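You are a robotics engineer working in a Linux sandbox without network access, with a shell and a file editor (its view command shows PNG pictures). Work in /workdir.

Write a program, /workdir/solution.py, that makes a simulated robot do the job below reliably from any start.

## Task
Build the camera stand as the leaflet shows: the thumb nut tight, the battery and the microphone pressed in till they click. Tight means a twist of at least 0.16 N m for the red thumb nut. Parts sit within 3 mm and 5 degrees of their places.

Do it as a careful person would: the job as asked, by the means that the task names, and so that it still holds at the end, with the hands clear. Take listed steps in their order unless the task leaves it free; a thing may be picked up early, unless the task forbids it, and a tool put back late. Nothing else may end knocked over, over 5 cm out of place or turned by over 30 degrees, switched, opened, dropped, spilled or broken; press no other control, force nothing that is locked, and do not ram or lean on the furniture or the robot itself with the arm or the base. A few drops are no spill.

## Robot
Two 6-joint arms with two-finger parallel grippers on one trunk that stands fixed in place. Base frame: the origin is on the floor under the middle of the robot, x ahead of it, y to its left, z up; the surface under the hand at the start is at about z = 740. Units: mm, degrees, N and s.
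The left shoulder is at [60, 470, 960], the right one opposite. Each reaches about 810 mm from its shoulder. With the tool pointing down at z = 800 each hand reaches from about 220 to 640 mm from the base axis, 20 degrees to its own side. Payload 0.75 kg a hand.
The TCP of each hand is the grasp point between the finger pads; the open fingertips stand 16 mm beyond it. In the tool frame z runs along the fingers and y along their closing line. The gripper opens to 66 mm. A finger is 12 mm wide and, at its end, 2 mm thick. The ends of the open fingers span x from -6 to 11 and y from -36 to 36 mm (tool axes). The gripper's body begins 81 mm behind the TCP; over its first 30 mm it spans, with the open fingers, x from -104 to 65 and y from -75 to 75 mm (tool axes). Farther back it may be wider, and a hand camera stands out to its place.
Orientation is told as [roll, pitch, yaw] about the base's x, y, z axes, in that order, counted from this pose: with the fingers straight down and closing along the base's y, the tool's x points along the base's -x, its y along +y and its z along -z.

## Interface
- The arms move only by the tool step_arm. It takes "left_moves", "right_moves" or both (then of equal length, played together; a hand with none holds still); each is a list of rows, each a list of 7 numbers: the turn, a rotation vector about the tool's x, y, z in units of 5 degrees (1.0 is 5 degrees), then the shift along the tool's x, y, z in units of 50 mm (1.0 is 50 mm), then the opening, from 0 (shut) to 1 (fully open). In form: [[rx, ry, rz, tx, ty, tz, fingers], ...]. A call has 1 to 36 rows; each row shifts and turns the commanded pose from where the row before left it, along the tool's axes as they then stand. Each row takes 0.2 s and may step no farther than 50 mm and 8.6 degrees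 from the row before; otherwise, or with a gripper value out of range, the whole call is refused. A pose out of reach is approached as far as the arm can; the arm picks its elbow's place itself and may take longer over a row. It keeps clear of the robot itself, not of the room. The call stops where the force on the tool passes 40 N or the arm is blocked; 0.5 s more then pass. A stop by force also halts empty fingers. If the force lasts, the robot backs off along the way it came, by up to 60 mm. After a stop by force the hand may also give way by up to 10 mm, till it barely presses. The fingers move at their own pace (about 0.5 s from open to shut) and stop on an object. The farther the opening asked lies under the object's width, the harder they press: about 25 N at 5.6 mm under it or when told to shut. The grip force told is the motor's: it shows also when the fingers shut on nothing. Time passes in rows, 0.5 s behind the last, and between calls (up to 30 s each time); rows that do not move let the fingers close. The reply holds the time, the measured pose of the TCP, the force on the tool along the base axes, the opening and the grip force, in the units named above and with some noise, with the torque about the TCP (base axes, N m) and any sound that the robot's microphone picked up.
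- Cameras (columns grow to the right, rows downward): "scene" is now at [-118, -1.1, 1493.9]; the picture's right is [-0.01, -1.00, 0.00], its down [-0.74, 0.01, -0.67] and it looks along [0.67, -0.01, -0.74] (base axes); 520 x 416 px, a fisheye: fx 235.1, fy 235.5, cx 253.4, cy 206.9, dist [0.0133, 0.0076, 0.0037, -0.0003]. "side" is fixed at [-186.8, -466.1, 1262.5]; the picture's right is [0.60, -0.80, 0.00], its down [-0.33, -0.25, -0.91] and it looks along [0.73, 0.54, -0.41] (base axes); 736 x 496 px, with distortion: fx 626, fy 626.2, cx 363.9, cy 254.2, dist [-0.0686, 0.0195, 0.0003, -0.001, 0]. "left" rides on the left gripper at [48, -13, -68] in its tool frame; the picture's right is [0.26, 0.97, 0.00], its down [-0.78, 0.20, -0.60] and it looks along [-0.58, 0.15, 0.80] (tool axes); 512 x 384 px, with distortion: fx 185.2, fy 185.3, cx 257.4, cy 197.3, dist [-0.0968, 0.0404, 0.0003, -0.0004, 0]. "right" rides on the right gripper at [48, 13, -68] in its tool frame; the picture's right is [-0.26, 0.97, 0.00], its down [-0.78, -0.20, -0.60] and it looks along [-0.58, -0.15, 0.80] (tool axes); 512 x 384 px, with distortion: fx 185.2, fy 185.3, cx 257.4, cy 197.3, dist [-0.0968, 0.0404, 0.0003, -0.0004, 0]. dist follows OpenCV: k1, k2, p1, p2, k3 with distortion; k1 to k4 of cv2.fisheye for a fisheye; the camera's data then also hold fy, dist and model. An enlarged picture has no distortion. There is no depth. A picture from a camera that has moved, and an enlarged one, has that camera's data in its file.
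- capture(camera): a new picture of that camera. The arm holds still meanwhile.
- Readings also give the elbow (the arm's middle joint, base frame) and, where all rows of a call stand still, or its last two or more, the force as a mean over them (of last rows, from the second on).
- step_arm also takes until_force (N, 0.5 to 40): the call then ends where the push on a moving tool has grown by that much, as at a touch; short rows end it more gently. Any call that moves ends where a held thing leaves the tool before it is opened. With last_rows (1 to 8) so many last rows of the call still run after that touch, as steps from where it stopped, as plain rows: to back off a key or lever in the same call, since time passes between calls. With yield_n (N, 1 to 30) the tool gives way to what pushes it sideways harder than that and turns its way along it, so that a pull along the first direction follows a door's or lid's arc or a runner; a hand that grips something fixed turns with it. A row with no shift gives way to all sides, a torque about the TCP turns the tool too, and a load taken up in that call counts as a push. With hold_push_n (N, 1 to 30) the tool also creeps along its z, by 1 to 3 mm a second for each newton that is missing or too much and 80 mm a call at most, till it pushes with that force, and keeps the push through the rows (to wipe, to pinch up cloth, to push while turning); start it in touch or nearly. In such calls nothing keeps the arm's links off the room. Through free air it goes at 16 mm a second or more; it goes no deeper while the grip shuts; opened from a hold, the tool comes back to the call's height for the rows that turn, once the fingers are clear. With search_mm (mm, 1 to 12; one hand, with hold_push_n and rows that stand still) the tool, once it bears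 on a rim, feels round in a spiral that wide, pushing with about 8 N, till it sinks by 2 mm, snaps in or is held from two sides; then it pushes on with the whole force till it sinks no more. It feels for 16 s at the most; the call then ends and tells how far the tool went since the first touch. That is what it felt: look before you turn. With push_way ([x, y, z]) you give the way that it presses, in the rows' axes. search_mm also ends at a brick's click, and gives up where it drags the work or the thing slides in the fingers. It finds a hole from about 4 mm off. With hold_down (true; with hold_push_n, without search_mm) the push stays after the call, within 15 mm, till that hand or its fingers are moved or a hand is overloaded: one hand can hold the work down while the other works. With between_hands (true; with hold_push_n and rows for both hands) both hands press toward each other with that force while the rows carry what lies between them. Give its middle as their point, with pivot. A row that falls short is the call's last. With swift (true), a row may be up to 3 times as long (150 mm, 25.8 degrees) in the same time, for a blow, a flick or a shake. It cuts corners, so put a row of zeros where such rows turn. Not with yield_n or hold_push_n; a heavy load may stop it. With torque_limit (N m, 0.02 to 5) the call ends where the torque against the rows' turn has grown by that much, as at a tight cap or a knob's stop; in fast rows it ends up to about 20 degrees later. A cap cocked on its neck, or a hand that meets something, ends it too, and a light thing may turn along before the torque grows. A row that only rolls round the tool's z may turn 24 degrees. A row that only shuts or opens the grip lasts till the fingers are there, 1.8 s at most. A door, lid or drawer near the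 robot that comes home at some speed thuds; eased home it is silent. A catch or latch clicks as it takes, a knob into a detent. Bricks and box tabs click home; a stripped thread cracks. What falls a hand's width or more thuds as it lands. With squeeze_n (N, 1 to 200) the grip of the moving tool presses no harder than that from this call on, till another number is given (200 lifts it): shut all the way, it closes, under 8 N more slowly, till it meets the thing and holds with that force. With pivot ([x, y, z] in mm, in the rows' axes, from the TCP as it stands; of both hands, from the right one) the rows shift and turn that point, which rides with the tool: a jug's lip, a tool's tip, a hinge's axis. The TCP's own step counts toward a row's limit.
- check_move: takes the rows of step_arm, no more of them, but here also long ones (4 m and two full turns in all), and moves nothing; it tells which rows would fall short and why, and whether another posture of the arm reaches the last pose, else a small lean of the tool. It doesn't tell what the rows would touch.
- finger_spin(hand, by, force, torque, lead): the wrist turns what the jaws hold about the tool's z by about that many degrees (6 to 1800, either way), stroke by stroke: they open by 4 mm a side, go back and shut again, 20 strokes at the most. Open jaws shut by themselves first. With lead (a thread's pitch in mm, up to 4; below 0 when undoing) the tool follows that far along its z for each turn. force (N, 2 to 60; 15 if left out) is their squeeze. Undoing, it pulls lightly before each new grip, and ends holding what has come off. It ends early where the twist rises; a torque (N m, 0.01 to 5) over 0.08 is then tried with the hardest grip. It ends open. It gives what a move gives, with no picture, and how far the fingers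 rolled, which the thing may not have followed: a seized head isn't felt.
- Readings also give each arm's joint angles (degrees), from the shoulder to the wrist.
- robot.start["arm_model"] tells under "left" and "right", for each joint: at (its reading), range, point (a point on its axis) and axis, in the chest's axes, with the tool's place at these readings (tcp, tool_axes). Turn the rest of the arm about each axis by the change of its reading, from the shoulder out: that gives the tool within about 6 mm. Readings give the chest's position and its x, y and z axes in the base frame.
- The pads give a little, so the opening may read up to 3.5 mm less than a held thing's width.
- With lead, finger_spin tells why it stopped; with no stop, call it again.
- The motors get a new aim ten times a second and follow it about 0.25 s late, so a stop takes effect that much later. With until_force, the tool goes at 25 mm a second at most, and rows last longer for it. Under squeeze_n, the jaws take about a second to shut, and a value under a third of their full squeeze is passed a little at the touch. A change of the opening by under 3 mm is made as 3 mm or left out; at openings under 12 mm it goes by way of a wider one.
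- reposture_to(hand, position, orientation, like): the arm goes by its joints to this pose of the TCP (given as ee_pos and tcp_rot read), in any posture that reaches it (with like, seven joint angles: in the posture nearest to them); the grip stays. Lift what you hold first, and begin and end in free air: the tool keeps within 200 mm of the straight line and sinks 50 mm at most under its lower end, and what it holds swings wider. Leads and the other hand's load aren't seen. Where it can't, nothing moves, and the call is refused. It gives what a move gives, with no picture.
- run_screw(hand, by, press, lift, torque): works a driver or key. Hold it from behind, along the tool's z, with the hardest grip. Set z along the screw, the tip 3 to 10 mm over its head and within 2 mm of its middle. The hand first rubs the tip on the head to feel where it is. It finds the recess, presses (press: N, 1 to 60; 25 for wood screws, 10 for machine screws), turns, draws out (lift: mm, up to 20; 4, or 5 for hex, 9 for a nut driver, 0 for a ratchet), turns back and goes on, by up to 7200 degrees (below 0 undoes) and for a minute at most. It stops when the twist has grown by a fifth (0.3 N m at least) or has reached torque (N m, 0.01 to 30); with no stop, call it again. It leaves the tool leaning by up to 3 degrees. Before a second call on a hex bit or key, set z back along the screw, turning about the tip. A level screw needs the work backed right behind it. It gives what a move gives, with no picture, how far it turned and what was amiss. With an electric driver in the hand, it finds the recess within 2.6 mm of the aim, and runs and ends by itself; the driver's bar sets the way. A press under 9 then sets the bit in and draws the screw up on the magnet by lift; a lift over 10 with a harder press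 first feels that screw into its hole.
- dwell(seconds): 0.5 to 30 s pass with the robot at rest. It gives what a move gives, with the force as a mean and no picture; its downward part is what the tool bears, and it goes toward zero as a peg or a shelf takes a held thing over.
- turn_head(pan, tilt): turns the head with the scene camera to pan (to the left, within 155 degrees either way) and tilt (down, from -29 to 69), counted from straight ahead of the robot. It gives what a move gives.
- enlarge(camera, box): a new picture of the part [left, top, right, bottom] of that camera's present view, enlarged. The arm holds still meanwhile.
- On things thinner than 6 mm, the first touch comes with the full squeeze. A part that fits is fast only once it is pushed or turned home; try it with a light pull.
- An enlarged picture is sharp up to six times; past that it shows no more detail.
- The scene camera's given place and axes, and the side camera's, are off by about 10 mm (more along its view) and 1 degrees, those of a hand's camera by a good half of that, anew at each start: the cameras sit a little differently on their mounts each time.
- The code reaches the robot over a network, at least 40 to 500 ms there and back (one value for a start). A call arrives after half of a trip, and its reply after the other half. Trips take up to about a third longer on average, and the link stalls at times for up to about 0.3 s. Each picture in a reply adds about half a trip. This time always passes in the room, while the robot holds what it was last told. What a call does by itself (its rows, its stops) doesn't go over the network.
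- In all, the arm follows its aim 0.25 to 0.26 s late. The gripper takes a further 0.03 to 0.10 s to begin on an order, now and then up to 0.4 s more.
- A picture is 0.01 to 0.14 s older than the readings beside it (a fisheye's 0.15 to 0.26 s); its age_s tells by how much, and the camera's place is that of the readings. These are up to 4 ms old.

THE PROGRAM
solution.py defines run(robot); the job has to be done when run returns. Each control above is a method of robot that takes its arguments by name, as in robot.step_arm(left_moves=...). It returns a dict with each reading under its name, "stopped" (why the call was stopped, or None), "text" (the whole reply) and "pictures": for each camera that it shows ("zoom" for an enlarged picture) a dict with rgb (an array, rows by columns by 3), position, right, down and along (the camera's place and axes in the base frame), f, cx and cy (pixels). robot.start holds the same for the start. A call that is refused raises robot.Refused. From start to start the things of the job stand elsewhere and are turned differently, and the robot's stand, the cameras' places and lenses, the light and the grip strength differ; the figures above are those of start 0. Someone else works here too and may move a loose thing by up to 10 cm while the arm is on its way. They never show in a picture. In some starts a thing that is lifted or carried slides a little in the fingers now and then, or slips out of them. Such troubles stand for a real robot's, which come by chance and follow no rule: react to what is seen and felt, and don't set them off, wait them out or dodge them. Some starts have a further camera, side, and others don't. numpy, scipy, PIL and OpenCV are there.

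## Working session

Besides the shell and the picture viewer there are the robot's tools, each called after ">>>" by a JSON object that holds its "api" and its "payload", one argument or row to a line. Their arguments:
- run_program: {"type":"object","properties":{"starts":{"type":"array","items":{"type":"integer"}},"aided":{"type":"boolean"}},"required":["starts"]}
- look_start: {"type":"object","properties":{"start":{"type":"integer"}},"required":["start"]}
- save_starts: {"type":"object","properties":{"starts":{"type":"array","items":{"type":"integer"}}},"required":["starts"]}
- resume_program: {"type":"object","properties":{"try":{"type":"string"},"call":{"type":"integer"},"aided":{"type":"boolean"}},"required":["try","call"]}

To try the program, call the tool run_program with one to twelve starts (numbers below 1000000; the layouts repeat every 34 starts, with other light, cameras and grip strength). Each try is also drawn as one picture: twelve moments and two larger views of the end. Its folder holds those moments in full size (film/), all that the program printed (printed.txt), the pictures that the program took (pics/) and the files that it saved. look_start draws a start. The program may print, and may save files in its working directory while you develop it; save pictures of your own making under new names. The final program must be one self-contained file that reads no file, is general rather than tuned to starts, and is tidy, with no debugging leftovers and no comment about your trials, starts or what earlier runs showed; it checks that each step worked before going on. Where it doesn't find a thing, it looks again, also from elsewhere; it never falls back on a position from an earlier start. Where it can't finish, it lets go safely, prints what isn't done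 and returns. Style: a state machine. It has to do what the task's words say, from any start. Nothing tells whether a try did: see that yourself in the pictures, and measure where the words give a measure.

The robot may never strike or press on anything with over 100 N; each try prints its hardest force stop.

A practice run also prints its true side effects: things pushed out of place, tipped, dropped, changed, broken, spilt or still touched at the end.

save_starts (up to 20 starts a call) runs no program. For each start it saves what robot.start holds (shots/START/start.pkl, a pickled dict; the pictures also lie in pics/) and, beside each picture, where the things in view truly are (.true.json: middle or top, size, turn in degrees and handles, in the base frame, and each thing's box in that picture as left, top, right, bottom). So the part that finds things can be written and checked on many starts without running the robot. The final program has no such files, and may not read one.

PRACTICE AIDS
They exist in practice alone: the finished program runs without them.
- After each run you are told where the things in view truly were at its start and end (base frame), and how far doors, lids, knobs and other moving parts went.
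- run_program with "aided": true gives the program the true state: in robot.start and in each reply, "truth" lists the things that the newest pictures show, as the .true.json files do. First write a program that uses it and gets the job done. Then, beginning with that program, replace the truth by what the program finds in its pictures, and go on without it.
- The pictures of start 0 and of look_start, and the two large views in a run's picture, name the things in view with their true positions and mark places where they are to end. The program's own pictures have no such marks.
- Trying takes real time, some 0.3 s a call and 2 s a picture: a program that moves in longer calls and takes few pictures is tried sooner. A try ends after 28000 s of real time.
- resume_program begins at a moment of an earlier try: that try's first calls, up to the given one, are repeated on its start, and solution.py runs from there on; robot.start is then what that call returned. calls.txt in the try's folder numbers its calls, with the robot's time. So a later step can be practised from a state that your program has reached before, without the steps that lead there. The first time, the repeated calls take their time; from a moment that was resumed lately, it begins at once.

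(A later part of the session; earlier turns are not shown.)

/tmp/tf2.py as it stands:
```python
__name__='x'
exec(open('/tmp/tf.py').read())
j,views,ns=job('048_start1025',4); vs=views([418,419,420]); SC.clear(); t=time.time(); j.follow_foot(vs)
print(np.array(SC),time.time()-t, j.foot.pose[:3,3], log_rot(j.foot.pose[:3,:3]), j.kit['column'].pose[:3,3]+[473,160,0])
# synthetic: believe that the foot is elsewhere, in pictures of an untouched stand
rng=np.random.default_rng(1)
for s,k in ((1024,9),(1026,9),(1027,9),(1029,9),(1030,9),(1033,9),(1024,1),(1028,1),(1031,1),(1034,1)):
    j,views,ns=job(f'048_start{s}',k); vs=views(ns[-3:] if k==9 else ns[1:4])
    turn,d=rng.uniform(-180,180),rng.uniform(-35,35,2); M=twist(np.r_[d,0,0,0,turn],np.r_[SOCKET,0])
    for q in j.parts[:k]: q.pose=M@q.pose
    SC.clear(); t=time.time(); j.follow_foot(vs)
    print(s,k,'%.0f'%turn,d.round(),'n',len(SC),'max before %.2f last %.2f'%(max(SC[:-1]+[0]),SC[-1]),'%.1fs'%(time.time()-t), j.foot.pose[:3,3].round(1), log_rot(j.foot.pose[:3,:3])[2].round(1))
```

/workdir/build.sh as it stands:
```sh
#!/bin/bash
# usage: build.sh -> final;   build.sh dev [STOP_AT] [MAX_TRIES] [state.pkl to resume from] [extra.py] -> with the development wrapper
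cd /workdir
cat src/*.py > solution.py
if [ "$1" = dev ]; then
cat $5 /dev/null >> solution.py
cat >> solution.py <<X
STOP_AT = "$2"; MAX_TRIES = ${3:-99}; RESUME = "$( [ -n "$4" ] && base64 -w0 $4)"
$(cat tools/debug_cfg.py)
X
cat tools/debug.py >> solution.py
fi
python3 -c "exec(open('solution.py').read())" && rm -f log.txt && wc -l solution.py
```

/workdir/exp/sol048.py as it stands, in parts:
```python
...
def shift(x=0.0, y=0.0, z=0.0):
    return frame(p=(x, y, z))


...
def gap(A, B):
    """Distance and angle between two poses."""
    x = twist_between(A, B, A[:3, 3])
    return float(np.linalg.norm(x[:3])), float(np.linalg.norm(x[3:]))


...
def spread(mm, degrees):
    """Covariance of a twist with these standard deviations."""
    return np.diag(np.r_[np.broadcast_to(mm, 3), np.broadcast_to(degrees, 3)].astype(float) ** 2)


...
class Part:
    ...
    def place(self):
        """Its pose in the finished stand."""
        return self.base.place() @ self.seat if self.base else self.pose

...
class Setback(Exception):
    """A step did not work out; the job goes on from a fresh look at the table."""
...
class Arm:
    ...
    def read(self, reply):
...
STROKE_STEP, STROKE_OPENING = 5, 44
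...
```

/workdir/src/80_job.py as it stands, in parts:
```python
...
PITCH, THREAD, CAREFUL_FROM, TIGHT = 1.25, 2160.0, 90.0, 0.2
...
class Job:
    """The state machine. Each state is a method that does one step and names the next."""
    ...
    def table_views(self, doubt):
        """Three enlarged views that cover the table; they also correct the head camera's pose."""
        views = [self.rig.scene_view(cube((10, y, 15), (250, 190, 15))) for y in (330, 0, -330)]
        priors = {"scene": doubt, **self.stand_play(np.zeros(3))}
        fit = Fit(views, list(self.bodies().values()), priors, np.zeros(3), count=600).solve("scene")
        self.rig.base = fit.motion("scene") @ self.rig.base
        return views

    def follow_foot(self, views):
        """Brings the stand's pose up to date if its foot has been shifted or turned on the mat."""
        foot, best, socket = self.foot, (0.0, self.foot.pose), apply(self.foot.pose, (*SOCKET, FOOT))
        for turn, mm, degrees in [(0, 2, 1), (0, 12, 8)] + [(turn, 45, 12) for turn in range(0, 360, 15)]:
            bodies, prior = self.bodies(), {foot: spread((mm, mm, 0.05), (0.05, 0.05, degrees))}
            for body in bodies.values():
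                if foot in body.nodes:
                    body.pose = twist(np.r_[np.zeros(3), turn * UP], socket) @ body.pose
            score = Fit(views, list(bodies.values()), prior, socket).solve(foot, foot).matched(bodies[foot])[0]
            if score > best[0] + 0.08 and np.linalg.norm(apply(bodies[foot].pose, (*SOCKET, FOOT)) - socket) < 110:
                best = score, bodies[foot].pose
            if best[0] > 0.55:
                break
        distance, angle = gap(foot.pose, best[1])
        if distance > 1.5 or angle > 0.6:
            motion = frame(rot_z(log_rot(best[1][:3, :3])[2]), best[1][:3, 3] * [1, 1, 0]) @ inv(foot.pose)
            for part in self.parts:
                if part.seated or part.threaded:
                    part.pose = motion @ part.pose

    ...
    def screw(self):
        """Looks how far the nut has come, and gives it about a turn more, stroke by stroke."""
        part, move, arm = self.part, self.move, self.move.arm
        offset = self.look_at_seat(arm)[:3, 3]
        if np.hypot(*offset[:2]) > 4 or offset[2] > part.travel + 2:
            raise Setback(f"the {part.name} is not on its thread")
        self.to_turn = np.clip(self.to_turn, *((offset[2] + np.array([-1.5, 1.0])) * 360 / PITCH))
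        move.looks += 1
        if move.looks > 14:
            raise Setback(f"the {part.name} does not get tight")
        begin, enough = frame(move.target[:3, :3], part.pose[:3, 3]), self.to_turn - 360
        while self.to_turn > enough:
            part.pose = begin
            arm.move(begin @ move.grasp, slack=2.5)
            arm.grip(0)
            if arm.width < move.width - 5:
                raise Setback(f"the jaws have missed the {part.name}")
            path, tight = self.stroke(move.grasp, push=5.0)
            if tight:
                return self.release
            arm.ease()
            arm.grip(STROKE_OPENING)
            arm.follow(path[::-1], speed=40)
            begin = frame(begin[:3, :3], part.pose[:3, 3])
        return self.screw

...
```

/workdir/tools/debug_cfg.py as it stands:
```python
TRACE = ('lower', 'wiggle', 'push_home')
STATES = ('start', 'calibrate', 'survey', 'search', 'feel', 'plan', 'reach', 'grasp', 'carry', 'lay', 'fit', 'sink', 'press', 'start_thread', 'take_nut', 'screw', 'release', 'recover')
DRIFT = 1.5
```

```bash
cd /workdir && python3 - <<'X'
p='src/80_job.py'; s=open(p).read()
def rep(a,b):
    global s
    assert s.count(a)==1,(a,s.count(a)); s=s.replace(a,b)
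rep('''            if best[0] > 0.55:
                break
        distance, angle = gap(foot.pose, best[1])''','''            if best[0] > 0.66:
                break
        distance, angle = gap(foot.pose, best[1])''')
rep('''            if tight:
                return self.release
''','''            if tight and self.to_turn > 2 * CAREFUL_FROM:
                self.to_turn = 2 * CAREFUL_FROM
                raise Setback(f"the {part.name} resists before the end of its thread")
            if tight:
                return self.release
''')
open(p,'w').write(s)
X
python3 /tmp/tf2.py | cut -c1-130
cat > exp/turned.py <<'X'

# ---- development only: go on from the state in which run 048 left start 1025
_Job = Job.__init__
def _init(self, robot):
    st = dict(robot.r.start); st['pictures'] = {c: robot.capture(camera=c)['pictures'][c] for c in ('scene', 'left', 'right')}
    robot.r.start = st; _Job(self, robot)
Job.__init__ = _init
_cal = Job.calibrate
def _calibrate(self):
    for p in self.parts[1:4]: p.pose, p.seated = p.place(), True
    nut = self.kit['thumb nut']; nut.pose, nut.threaded = nut.place() @ shift(z=1), True; self.to_turn = 300
    self.follow_foot(self.table_views(spread(0.5, 0.1)))
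    return _cal(self)
Job.calibrate = _calibrate
X
./build.sh dev none 99 "" exp/turned.py
```

```text
[0.07 0.17 0.55 0.48 0.23 0.13 0.23 0.09 0.43 0.79] 7.95579195022583 [47.13 96.32  0.  ] [  0.     0.   127.83] [487.81 224.9   19
1024 9 4 [ 32. -25.] n 2 max before 0.15 last 0.79 3.1s [ 0.4 -1.   0. ] 0.2
1026 9 162 [-13.  -5.] n 15 max before 0.42 last 0.79 29.7s [ 0.6 -1.4  0. ] 0.0
1027 9 118 [-6.  3.] n 18 max before 0.47 last 0.76 24.8s [ 0.4 -1.4  0. ] 0.2
1029 9 -170 [18.  3.] n 13 max before 0.60 last 0.81 21.8s [-0.1 -1.3  0. ] -0.2
1030 9 -61 [ 20. -14.] n 6 max before 0.40 last 0.80 13.0s [ 0.4 -1.2  0. ] 0.0
1033 9 -17 [-26.  -7.] n 2 max before 0.42 last 0.81 5.0s [ 0.6 -1.1  0. ] -0.0
1024 1 -107 [-17.  18.] n 9 max before 0.40 last 0.86 2.2s [-0.1 -0.2  0. ] 0.0
1028 1 -79 [-1. 34.] n 7 max before 0.53 last 0.81 2.3s [-0.4 -0.2  0. ] -0.0
1031 1 166 [16.  3.] n 15 max before 0.56 last 0.86 5.8s [-0.2 -0.1  0. ] 0.1
1034 1 -80 [-24.  33.] n 7 max before 0.33 last 0.83 1.7s [ 0.1 -0.2  0. ] -0.0
2777 solution.py
```

>>> {"api": "resume_program", "payload": {
  "try": "048_start1025",
  "call": 373
}}

```text
start 1025: the program ran to its end; ended at 1640 s after 361 calls; force stops 0; side effects: none; picture: runs/053_start1025/film.png
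truly, at the start (base frame, mm): square column middle [548.0, 522.0, 836.0], turned -90.0 degrees; black arm middle [471.0, 395.0, 767.0], turned 0.0 degrees; steel counterweight middle [554.0, -248.0, 757.0], turned -76.0 degrees; ring light middle [639.0, -138.0, 756.0], turned 86.0 degrees; blue camera middle [601.0, 187.0, 770.0], turned -170.0 degrees; orange battery middle [289.0, 340.0, 753.0], turned -72.0 degrees; red thumb nut middle [296.0, -48.0, 747.0], turned -169.0 degrees; microphone middle [385.0, -50.0, 770.0], turned 108.0 degrees; steel foot middle [468.0, 163.0, 771.0], turned -90.0 degrees; project board middle [473.0, 160.0, 759.0], turned -90.0 degrees; leaflet middle [804.0, 164.0, 873.0], turned -96.0 degrees
truly, at the end (base frame, mm): square column middle [489.0, 226.0, 846.0], turned 38.0 degrees; black arm middle [530.0, 258.0, 916.0], turned 38.0 degrees; steel counterweight middle [441.0, 190.0, 921.0], turned -69.0 degrees; ring light middle [577.0, 295.0, 913.0], turned -174.0 degrees; blue camera middle [578.0, 294.0, 912.0], turned 38.0 degrees; orange battery middle [439.0, 188.0, 772.0], turned 38.0 degrees; red thumb nut middle [490.0, 227.0, 929.0], turned -39.0 degrees; microphone middle [578.0, 295.0, 950.0], turned -131.0 degrees
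seated ['foot', 'batt', 'colu', 'arm', 'thum', 'coun', 'ring', 'came', 'micr'] tries [0, 0, 0, 0, 1, 2, 2, 1, 1] real 781
```

```bash
cd /workdir
./build.sh dev none 99
```

```text
2763 solution.py
```

>>> {"api": "run_program", "payload": {
  "starts": [1025,1059,1036,1039,1042,1044,1047,1053]
}}

```text
start 1025: the program ran to its end; ended at 2659 s after 1032 calls; force stops 0; side effects: none; picture: runs/054_start1025/film.png
truly, at the start (base frame, mm): square column middle [548.0, 522.0, 836.0], turned -90.0 degrees; black arm middle [471.0, 395.0, 767.0], turned 0.0 degrees; steel counterweight middle [554.0, -248.0, 757.0], turned -76.0 degrees; ring light middle [639.0, -138.0, 756.0], turned 86.0 degrees; blue camera middle [601.0, 187.0, 770.0], turned -170.0 degrees; orange battery middle [289.0, 340.0, 753.0], turned -72.0 degrees; red thumb nut middle [296.0, -48.0, 747.0], turned -169.0 degrees; microphone middle [385.0, -50.0, 770.0], turned 108.0 degrees; steel foot middle [468.0, 163.0, 771.0], turned -90.0 degrees; project board middle [473.0, 160.0, 759.0], turned -90.0 degrees; leaflet middle [804.0, 164.0, 873.0], turned -96.0 degrees
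truly, at the end (base frame, mm): square column middle [469.0, 204.0, 846.0], turned -90.0 degrees; black arm middle [468.0, 152.0, 916.0], turned -91.0 degrees; steel counterweight middle [470.0, 264.0, 921.0], turned -169.0 degrees; ring light middle [466.0, 92.0, 914.0], turned 108.0 degrees; blue camera middle [597.0, 169.0, 779.0], turned -122.0 degrees; orange battery middle [469.0, 267.0, 772.0], turned 90.0 degrees; red thumb nut middle [469.0, 203.0, 929.0], turned -162.0 degrees; microphone middle [385.0, -49.0, 770.0], turned 106.0 degrees
Setback: the left arm was stopped: stopped in row 5 (left hand): the held thing left the tool; the commanded pose is now the measured one.
Setback: the jaws do not hold the camera.
Setback: the camera is not to be seen.
No hand can bring the camera to its place from where it seems to lie.
Setback: the camera is not to be seen.
No hand can bring the camera to its place from where it seems to lie.
Setback: the camera is not to be seen.
No hand can bring the camera to its place from where it seems to lie.
No hand can bring the camera to its place from where it seems to lie.
No hand can bring the camera to its place from where it seems to lie.
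Setback: the camera is not to be seen.
No hand can bring the camera to its place from where it seems to lie.
No hand can bring the camera to its place from where it seems to lie.
Setback: the camera is not to be seen.
Not done: the camera is not fitted.
Not done: the microphone is not fitted.
seated ['foot', 'batt', 'colu', 'arm', 'thum', 'coun', 'ring'] tries [0, 2, 1, 1, 2, 2, 1, 17, 0] real 2445

start 1059: the program ran to its end; ended at 1376 s after 666 calls; force stops 0; side effects: none; picture: runs/054_start1059/film.png
truly, at the start (base frame, mm): square column middle [548.0, 522.0, 836.0], turned -90.0 degrees; black arm middle [471.0, 395.0, 767.0], turned 0.0 degrees; steel counterweight middle [554.0, -248.0, 757.0], turned -76.0 degrees; ring light middle [639.0, -138.0, 756.0], turned 86.0 degrees; blue camera middle [601.0, 187.0, 770.0], turned -170.0 degrees; orange battery middle [289.0, 340.0, 753.0], turned -72.0 degrees; red thumb nut middle [296.0, -48.0, 747.0], turned -169.0 degrees; microphone middle [385.0, -50.0, 770.0], turned 108.0 degrees; steel foot middle [468.0, 163.0, 771.0], turned -90.0 degrees; project board middle [473.0, 160.0, 759.0], turned -90.0 degrees
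truly, at the end (base frame, mm): square column middle [469.0, 204.0, 846.0], turned -90.0 degrees; black arm middle [469.0, 152.0, 916.0], turned -89.0 degrees; steel counterweight middle [468.0, 264.0, 921.0], turned 119.0 degrees; ring light middle [470.0, 93.0, 913.0], turned 105.0 degrees; blue camera middle [471.0, 92.0, 912.0], turned -89.0 degrees; orange battery middle [469.0, 267.0, 772.0], turned -90.0 degrees; red thumb nut middle [469.0, 202.0, 929.0], turned -130.0 degrees; microphone middle [471.0, 91.0, 950.0], turned 110.0 degrees
Setback: the battery is not where it was.
seated ['foot', 'batt', 'colu', 'arm', 'thum', 'coun', 'ring', 'came', 'micr'] tries [0, 2, 1, 1, 2, 2, 1, 1, 1] real 1659

start 1036: the program ran to its end; ended at 1393 s after 719 calls; force stops 0; side effects: none; picture: runs/054_start1036/film.png
truly, at the start (base frame, mm): square column middle [598.0, 422.0, 836.0], turned -90.0 degrees; black arm middle [521.0, 295.0, 767.0], turned 0.0 degrees; steel counterweight middle [474.0, -202.0, 761.0], turned -54.0 degrees; ring light middle [624.0, -192.0, 758.0], turned -114.0 degrees; blue camera middle [356.0, 28.0, 761.0], turned -179.0 degrees; orange battery middle [369.0, 137.0, 761.0], turned -136.0 degrees; red thumb nut middle [375.0, -120.0, 756.0], turned 158.0 degrees; microphone middle [385.0, -275.0, 761.0], turned -74.0 degrees; steel foot middle [518.0, 63.0, 771.0], turned -90.0 degrees; project board middle [523.0, 60.0, 759.0], turned -90.0 degrees
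truly, at the end (base frame, mm): square column middle [519.0, 104.0, 846.0], turned -90.0 degrees; black arm middle [520.0, 52.0, 916.0], turned -90.0 degrees; steel counterweight middle [519.0, 164.0, 921.0], turned -122.0 degrees; ring light middle [521.0, -6.0, 913.0], turned -65.0 degrees; blue camera middle [521.0, -8.0, 912.0], turned -89.0 degrees; orange battery middle [519.0, 167.0, 772.0], turned 90.0 degrees; red thumb nut middle [519.0, 103.0, 929.0], turned -131.0 degrees; microphone middle [521.0, -9.0, 950.0], turned -90.0 degrees
Setback: the counterweight is not where it was.
seated ['foot', 'batt', 'colu', 'arm', 'thum', 'coun', 'ring', 'came', 'micr'] tries [0, 1, 1, 1, 2, 3, 1, 1, 1] real 1744

start 1039: the program ran to its end; ended at 1468 s after 764 calls; force stops 0; side effects: none; picture: runs/054_start1039/film.png
truly, at the start (base frame, mm): square column middle [548.0, 322.0, 836.0], turned -90.0 degrees; black arm middle [471.0, 195.0, 767.0], turned 0.0 degrees; steel counterweight middle [289.0, -317.0, 752.0], turned 180.0 degrees; ring light middle [535.0, -265.0, 758.0], turned -90.0 degrees; blue camera middle [589.0, -89.0, 770.0], turned 121.0 degrees; orange battery middle [665.0, 316.0, 753.0], turned -9.0 degrees; red thumb nut middle [288.0, -125.0, 747.0], turned -69.0 degrees; microphone middle [299.0, -249.0, 752.0], turned -1.0 degrees; steel foot middle [468.0, -37.0, 771.0], turned -90.0 degrees; project board middle [473.0, -40.0, 759.0], turned -90.0 degrees; leaflet middle [757.0, -38.0, 873.0], turned -90.0 degrees
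truly, at the end (base frame, mm): square column middle [469.0, 4.0, 846.0], turned -90.0 degrees; black arm middle [470.0, -48.0, 916.0], turned -89.0 degrees; steel counterweight middle [468.0, 65.0, 921.0], turned 120.0 degrees; ring light middle [470.0, -107.0, 913.0], turned 150.0 degrees; blue camera middle [471.0, -107.0, 913.0], turned 91.0 degrees; orange battery middle [468.0, 67.0, 772.0], turned -90.0 degrees; red thumb nut middle [469.0, 2.0, 929.0], turned -43.0 degrees; microphone middle [471.0, -108.0, 950.0], turned -89.0 degrees
seated ['foot', 'batt', 'colu', 'arm', 'thum', 'coun', 'ring', 'came', 'micr'] tries [0, 3, 1, 1, 2, 1, 1, 1, 1] real 1800

start 1042: the program ran to its end; ended at 1456 s after 704 calls; force stops 0; side effects: none; picture: runs/054_start1042/film.png
truly, at the start (base frame, mm): square column middle [548.0, 422.0, 836.0], turned -90.0 degrees; black arm middle [387.0, 450.0, 767.0], turned -119.0 degrees; steel counterweight middle [569.0, -349.0, 757.0], turned 39.0 degrees; ring light middle [524.0, -156.0, 758.0], turned 2.0 degrees; blue camera middle [294.0, -234.0, 761.0], turned -76.0 degrees; orange battery middle [291.0, 213.0, 753.0], turned -13.0 degrees; red thumb nut middle [305.0, 41.0, 747.0], turned -25.0 degrees; microphone middle [431.0, -305.0, 761.0], turned -70.0 degrees; steel foot middle [468.0, 63.0, 771.0], turned -90.0 degrees; project board middle [473.0, 60.0, 759.0], turned -90.0 degrees
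truly, at the end (base frame, mm): square column middle [468.0, 104.0, 846.0], turned 90.0 degrees; black arm middle [468.0, 52.0, 916.0], turned -90.0 degrees; steel counterweight middle [469.0, 164.0, 921.0], turned -107.0 degrees; ring light middle [468.0, -7.0, 913.0], turned -71.0 degrees; blue camera middle [468.0, -8.0, 912.0], turned -90.0 degrees; orange battery middle [468.0, 167.0, 772.0], turned -91.0 degrees; red thumb nut middle [468.0, 103.0, 929.0], turned -84.0 degrees; microphone middle [468.0, -9.0, 950.0], turned -101.0 degrees
Setback: the left arm was stopped: stopped in row 7 (left hand): the held thing left the tool; the commanded pose is now the measured one.
Setback: the left arm was stopped: stopped in row 8 (left hand): the held thing left the tool; the commanded pose is now the measured one.
seated ['foot', 'batt', 'colu', 'arm', 'thum', 'coun', 'ring', 'came', 'micr'] tries [0, 3, 1, 2, 2, 2, 1, 1, 1] real 1790

start 1044: the program ran to its end; ended at 1519 s after 782 calls; force stops 0; side effects: none; picture: runs/054_start1044/film.png
truly, at the start (base frame, mm): square column middle [548.0, 322.0, 836.0], turned -90.0 degrees; black arm middle [418.0, 286.0, 767.0], turned -90.0 degrees; steel counterweight middle [338.0, -226.0, 761.0], turned 83.0 degrees; ring light middle [542.0, -296.0, 758.0], turned 101.0 degrees; blue camera middle [272.0, -87.0, 761.0], turned -60.0 degrees; orange battery middle [315.0, 50.0, 760.0], turned 138.0 degrees; red thumb nut middle [428.0, -335.0, 756.0], turned 162.0 degrees; microphone middle [492.0, -468.0, 752.0], turned 12.0 degrees; steel foot middle [468.0, -37.0, 771.0], turned -90.0 degrees; project board middle [473.0, -40.0, 759.0], turned -90.0 degrees
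truly, at the end (base frame, mm): square column middle [469.0, 4.0, 846.0], turned -90.0 degrees; black arm middle [469.0, -48.0, 916.0], turned -90.0 degrees; steel counterweight middle [469.0, 65.0, 921.0], turned 24.0 degrees; ring light middle [469.0, -107.0, 913.0], turned -37.0 degrees; blue camera middle [470.0, -107.0, 912.0], turned 91.0 degrees; orange battery middle [468.0, 67.0, 772.0], turned -90.0 degrees; red thumb nut middle [469.0, 2.0, 929.0], turned 21.0 degrees; microphone middle [470.0, -108.0, 950.0], turned -79.0 degrees
Setback: the thumb nut is not where it was.
seated ['foot', 'batt', 'colu', 'arm', 'thum', 'coun', 'ring', 'came', 'micr'] tries [0, 1, 1, 1, 3, 1, 1, 2, 1] real 1848

start 1047: the program ran to its end; ended at 1449 s after 668 calls; force stops 0; side effects: none; picture: runs/054_start1047/film.png
truly, at the start (base frame, mm): square column middle [548.0, 472.0, 836.0], turned -90.0 degrees; black arm middle [347.0, 476.0, 767.0], turned 90.0 degrees; steel counterweight middle [293.0, -72.0, 752.0], turned -12.0 degrees; ring light middle [535.0, -115.0, 758.0], turned -90.0 degrees; blue camera middle [300.0, 116.0, 761.0], turned 117.0 degrees; orange battery middle [586.0, 570.0, 753.0], turned -104.0 degrees; red thumb nut middle [502.0, -267.0, 756.0], turned -44.0 degrees; microphone middle [350.0, -132.0, 761.0], turned -134.0 degrees; steel foot middle [468.0, 113.0, 771.0], turned -90.0 degrees; project board middle [473.0, 110.0, 759.0], turned -90.0 degrees
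truly, at the end (base frame, mm): square column middle [469.0, 153.0, 846.0], turned -90.0 degrees; black arm middle [471.0, 102.0, 916.0], turned -89.0 degrees; steel counterweight middle [469.0, 214.0, 921.0], turned -53.0 degrees; ring light middle [471.0, 43.0, 913.0], turned -103.0 degrees; blue camera middle [472.0, 42.0, 912.0], turned -89.0 degrees; orange battery middle [469.0, 216.0, 772.0], turned -90.0 degrees; red thumb nut middle [470.0, 152.0, 929.0], turned 9.0 degrees; microphone middle [472.0, 41.0, 950.0], turned 176.0 degrees
seated ['foot', 'batt', 'colu', 'arm', 'thum', 'coun', 'ring', 'came', 'micr'] tries [0, 1, 1, 1, 3, 1, 1, 1, 1] real 1699

start 1053: the program ran to its end; ended at 1727 s after 831 calls; force stops 0; side effects: none; picture: runs/054_start1053/film.png
truly, at the start (base frame, mm): square column middle [648.0, 472.0, 836.0], turned -90.0 degrees; black arm middle [571.0, 345.0, 767.0], turned 0.0 degrees; steel counterweight middle [425.0, -22.0, 761.0], turned -50.0 degrees; ring light middle [683.0, -112.0, 758.0], turned -7.0 degrees; blue camera middle [600.0, -235.0, 770.0], turned -73.0 degrees; orange battery middle [439.0, 496.0, 762.0], turned 110.0 degrees; red thumb nut middle [397.0, -174.0, 747.0], turned 178.0 degrees; microphone middle [517.0, -291.0, 761.0], turned 138.0 degrees; steel foot middle [568.0, 113.0, 771.0], turned -90.0 degrees; project board middle [573.0, 110.0, 759.0], turned -90.0 degrees
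truly, at the end (base frame, mm): square column middle [569.0, 154.0, 846.0], turned -90.0 degrees; black arm middle [569.0, 102.0, 916.0], turned -89.0 degrees; steel counterweight middle [568.0, 214.0, 921.0], turned -48.0 degrees; ring light middle [569.0, 43.0, 913.0], turned 18.0 degrees; blue camera middle [570.0, 43.0, 912.0], turned -89.0 degrees; orange battery middle [569.0, 217.0, 772.0], turned 90.0 degrees; red thumb nut middle [569.0, 153.0, 929.0], turned 116.0 degrees; microphone middle [570.0, 42.0, 950.0], turned -179.0 degrees
Setback: the thumb nut has slid too far in the jaws.
Setback: the camera has slid too far in the jaws.
seated ['foot', 'batt', 'colu', 'arm', 'thum', 'coun', 'ring', 'came', 'micr'] tries [0, 1, 1, 1, 4, 1, 1, 3, 1] real 2021
```

```bash
cd /workdir
grep -n "==\|PRINT\|move \|find\|width\|weigh.*camera" runs/054_start1025/log.txt | awk '$2>1130 || $1+0>600' | grep -v "survey\|microphone 0" | sed -n '/plan ring/,$p' | cut -c1-210 | sed 's/  */ /g' | head -64
```

```text
329:1082.2 1356 == plan ring light call 383
330:1082.2 1359 move ring light right cost 1.9 w 18.4 final tilts 32 35 [ 30. 57. 58. 22. 39. -36.] [ 56. 53. 39. 8. 56. -18.]
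331:1082.2 1359 == reach ring light call 383
337:1111.3 1375 == grasp ring light call 390
338:1117.3 1381 width 17.4
339:1117.3 1381 == carry ring light call 393
342:1126.2 1392 == fit ring light call 395
348:1156.1 1420 == sink ring light call 415
349:1156.1 1420 == release ring light call 415
357:1178.7 1471 weigh#0 camera 0.41 [127.5 26.8 9.1] t0.7 y9 moved 0.7 1.7
363:1178.7 1473 == plan camera call 420
364:1178.7 1473 move camera left cost 2.2 w 60 final tilts 19 20 [ 22. 59. 47. 18. 65. -62.] [ 48. 33. 68. -16. 66. 53.]
365:1178.7 1473 == reach camera call 420
367:1215.3 1490 weigh#133 camera 0.60 [127.6 25.9 8.9] t0.7 y9 moved 1.6 1.4
369:1219.4 1493 weigh#135 camera 0.52 [128.2 25.4 7.9] t0.4 y9 moved 1.3 0.3
371:1232.0 1502 == grasp camera call 431
372:1233.5 1504 width 37.7
373:1233.5 1504 PRINT Setback: the jaws do not hold the camera.
374:1233.5 1504 == recover camera call 432
377:1250.5 1521 find camera 0.00 None
383:1250.5 1525 == search camera call 437
385:1267.2 1534 find camera 0.00 None
387:1286.4 1545 find camera 0.00 None
389:1290.8 1549 find camera 0.00 None
391:1312.8 1564 find camera 0.00 None
393:1336.4 1591 find camera 0.36 [144.4 12.2 38.7] t89.9 y-58
394:1336.4 1592 find camera 0.00 None
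396:1363.8 1607 find camera 0.00 None
398:1383.5 1618 find camera 0.00 None
399:1383.5 1618 find camera 0.00 None
401:1390.5 1623 find camera 0.00 None
403:1414.3 1635 find camera 0.00 None
405:1435.9 1647 find camera 0.00 None
406:1435.9 1647 PRINT Setback: the camera is not to be seen.
407:1435.9 1647 == recover camera call 473
410:1444.6 1662 find camera 0.00 None
416:1444.6 1667 == search camera call 474
418:1461.1 1676 find camera 0.00 None
420:1480.8 1688 find camera 0.00 None
422:1485.2 1694 find camera 0.00 None
424:1507.8 1707 find camera 0.00 None
426:1531.8 1724 find camera 0.79 [144.4 11.5 39.9] t89.3 y49
429:1552.2 1749 find camera 0.41 [145.2 10.8 38. ] t89.9 y92
432:1574.2 1761 weigh#0 camera 0.00 [145.4 12.4 38.5] t89.7 y89 moved 1.7 1.3
438:1574.2 1763 == plan camera call 497
439:1574.2 1763 PRINT No hand can bring the camera to its place from where it seems to lie.
440:1574.2 1763 == search camera call 497
442:1589.6 1775 find camera 0.41 [143.9 11.6 40.2] t90.4 y154
444:1614.8 1787 find camera 0.00 None
446:1632.9 1797 find camera 0.00 None
448:1637.5 1801 find camera 0.00 None
449:1637.5 1801 find camera 0.00 None
451:1643.5 1809 find camera 0.33 [145.1 9.8 39. ] t91.6 y140
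452:1643.5 1809 find camera 0.00 None
454:1666.8 1821 find camera 0.00 None
456:1683.9 1830 find camera 0.00 None
458:1702.5 1839 find camera 0.00 None
460:1727.0 1852 find camera 0.00 None
461:1727.0 1852 find camera 0.00 None
463:1733.1 1856 find camera 0.00 None
464:1733.1 1856 PRINT Setback: the camera is not to be seen.
465:1733.1 1856 == recover camera call 529
468:1741.2 1863 weigh#0 camera 0.00 [145.4 12.4 38.5] t89.6 y88 moved 1.7 1.3
474:1741.2 1865 == plan camera call 530
```

```bash
cd /workdir && sed -n '363,376p' runs/054_start1025/log.txt | sed 's/  */ /g' | cut -c1-330; python3 - <<'X'
import cv2,numpy as np,glob
o='/workdir/runs/054_start1025/o/'
fs=[glob.glob(o+'%03d_*'%n)[0] for n in (133,135,136)]
ims=[cv2.imread(f) for f in fs]; ims[2]=ims[2][:,520:1040][60:444]
ims[0]=ims[0][:,512:]; ims[1]=ims[1][:,512:]
cv2.imwrite('/tmp/l.jpg',np.hstack(ims))
X
```

```text
1178.7 1473 == plan camera call 420
1178.7 1473 move camera left cost 2.2 w 60 final tilts 19 20 [ 22. 59. 47. 18. 65. -62.] [ 48. 33. 68. -16. 66. 53.]
1178.7 1473 == reach camera call 420
1215.3 1489 fit#132 hand[-0.1 -0.6 -0.7 -0.1 0.2 0. ] foot[ 0.3 1.3 0. -0. -0. 0.5] colum[ 0. -0.1 -0.2 0.1 0.1 -0. ] brd 0.71/0.70 foot 0.67/0.61 colu 0.51/0.16
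1215.3 1490 weigh#133 camera 0.60 [127.6 25.9 8.9] t0.7 y9 moved 1.6 1.4
1219.4 1493 fit#134 hand[ 0.2 -0.8 -0.7 -0.2 0. -0.1] foot[ 1.1 1.4 0. -0. -0. 0.5] brd 0.70/0.68 foot 0.73/0.65
1219.4 1493 weigh#135 camera 0.52 [128.2 25.4 7.9] t0.4 y9 moved 1.3 0.3
1232.0 1502 settle l from [-1. 0.5 -0.6 0.3 0.1 -0.5] to [-0.1 -0.2 -2.2 -0.1 -0.1 0. ] calls 6
1232.0 1502 == grasp camera call 431
1233.5 1504 width 37.7
1233.5 1504 PRINT Setback: the jaws do not hold the camera.
1233.5 1504 == recover camera call 432
1239.9 1510 == survey camera call 435
1250.5 1520 weigh#0 ring light 0.74 [ -6. -68.4 163.9] t1.3 y-91 moved 2.7 1.3
```

View /tmp/l.jpg

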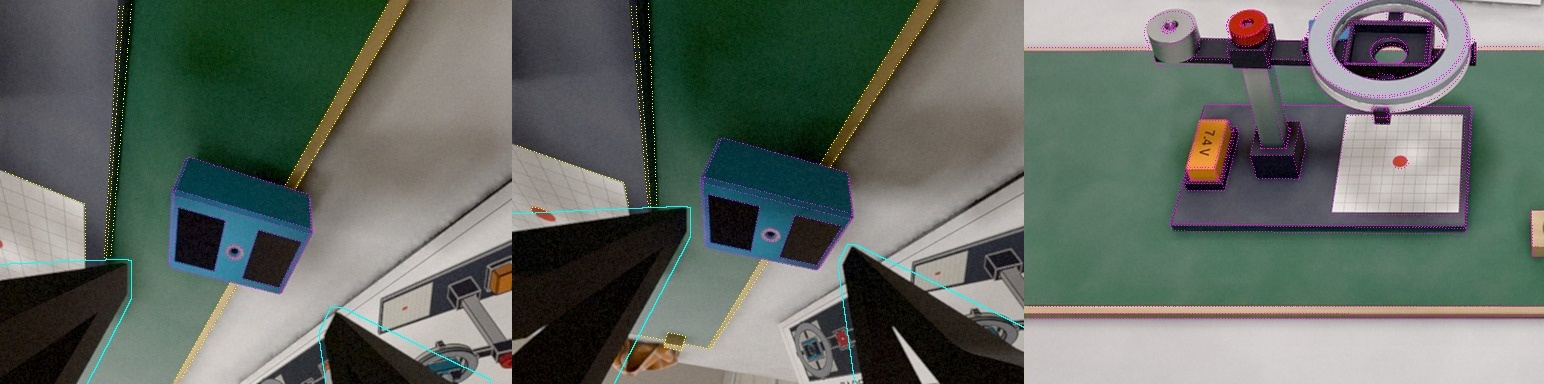

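```bash
cd /workdir && cat build.sh && ls src && wc -l src/*.py
```

```text
#!/bin/bash
# usage: build.sh -> final;   build.sh dev [STOP_AT] [MAX_TRIES] [state.pkl to resume from] [extra.py] -> with the development wrapper
cd /workdir
cat src/*.py > solution.py
if [ "$1" = dev ]; then
cat $5 /dev/null >> solution.py
cat >> solution.py <<X
STOP_AT = "$2"; MAX_TRIES = ${3:-99}; RESUME = "$( [ -n "$4" ] && base64 -w0 $4)"
$(cat tools/debug_cfg.py)
X
cat tools/debug.py >> solution.py
fi
python3 -c "exec(open('solution.py').read())" && rm -f log.txt && wc -l solution.py
00_head.py
10_geom.py
20_mesh.py
30_parts.py
40_vision.py
50_find.py
60_arm.py
70_plan.py
75_feel.py
80_job.py
    16 src/00_head.py
   119 src/10_geom.py
   123 src/20_mesh.py
   205 src/30_parts.py
   351 src/40_vision.py
   209 src/50_find.py
   371 src/60_arm.py
   393 src/70_plan.py
   101 src/75_feel.py
   680 src/80_job.py
  2568 total
```

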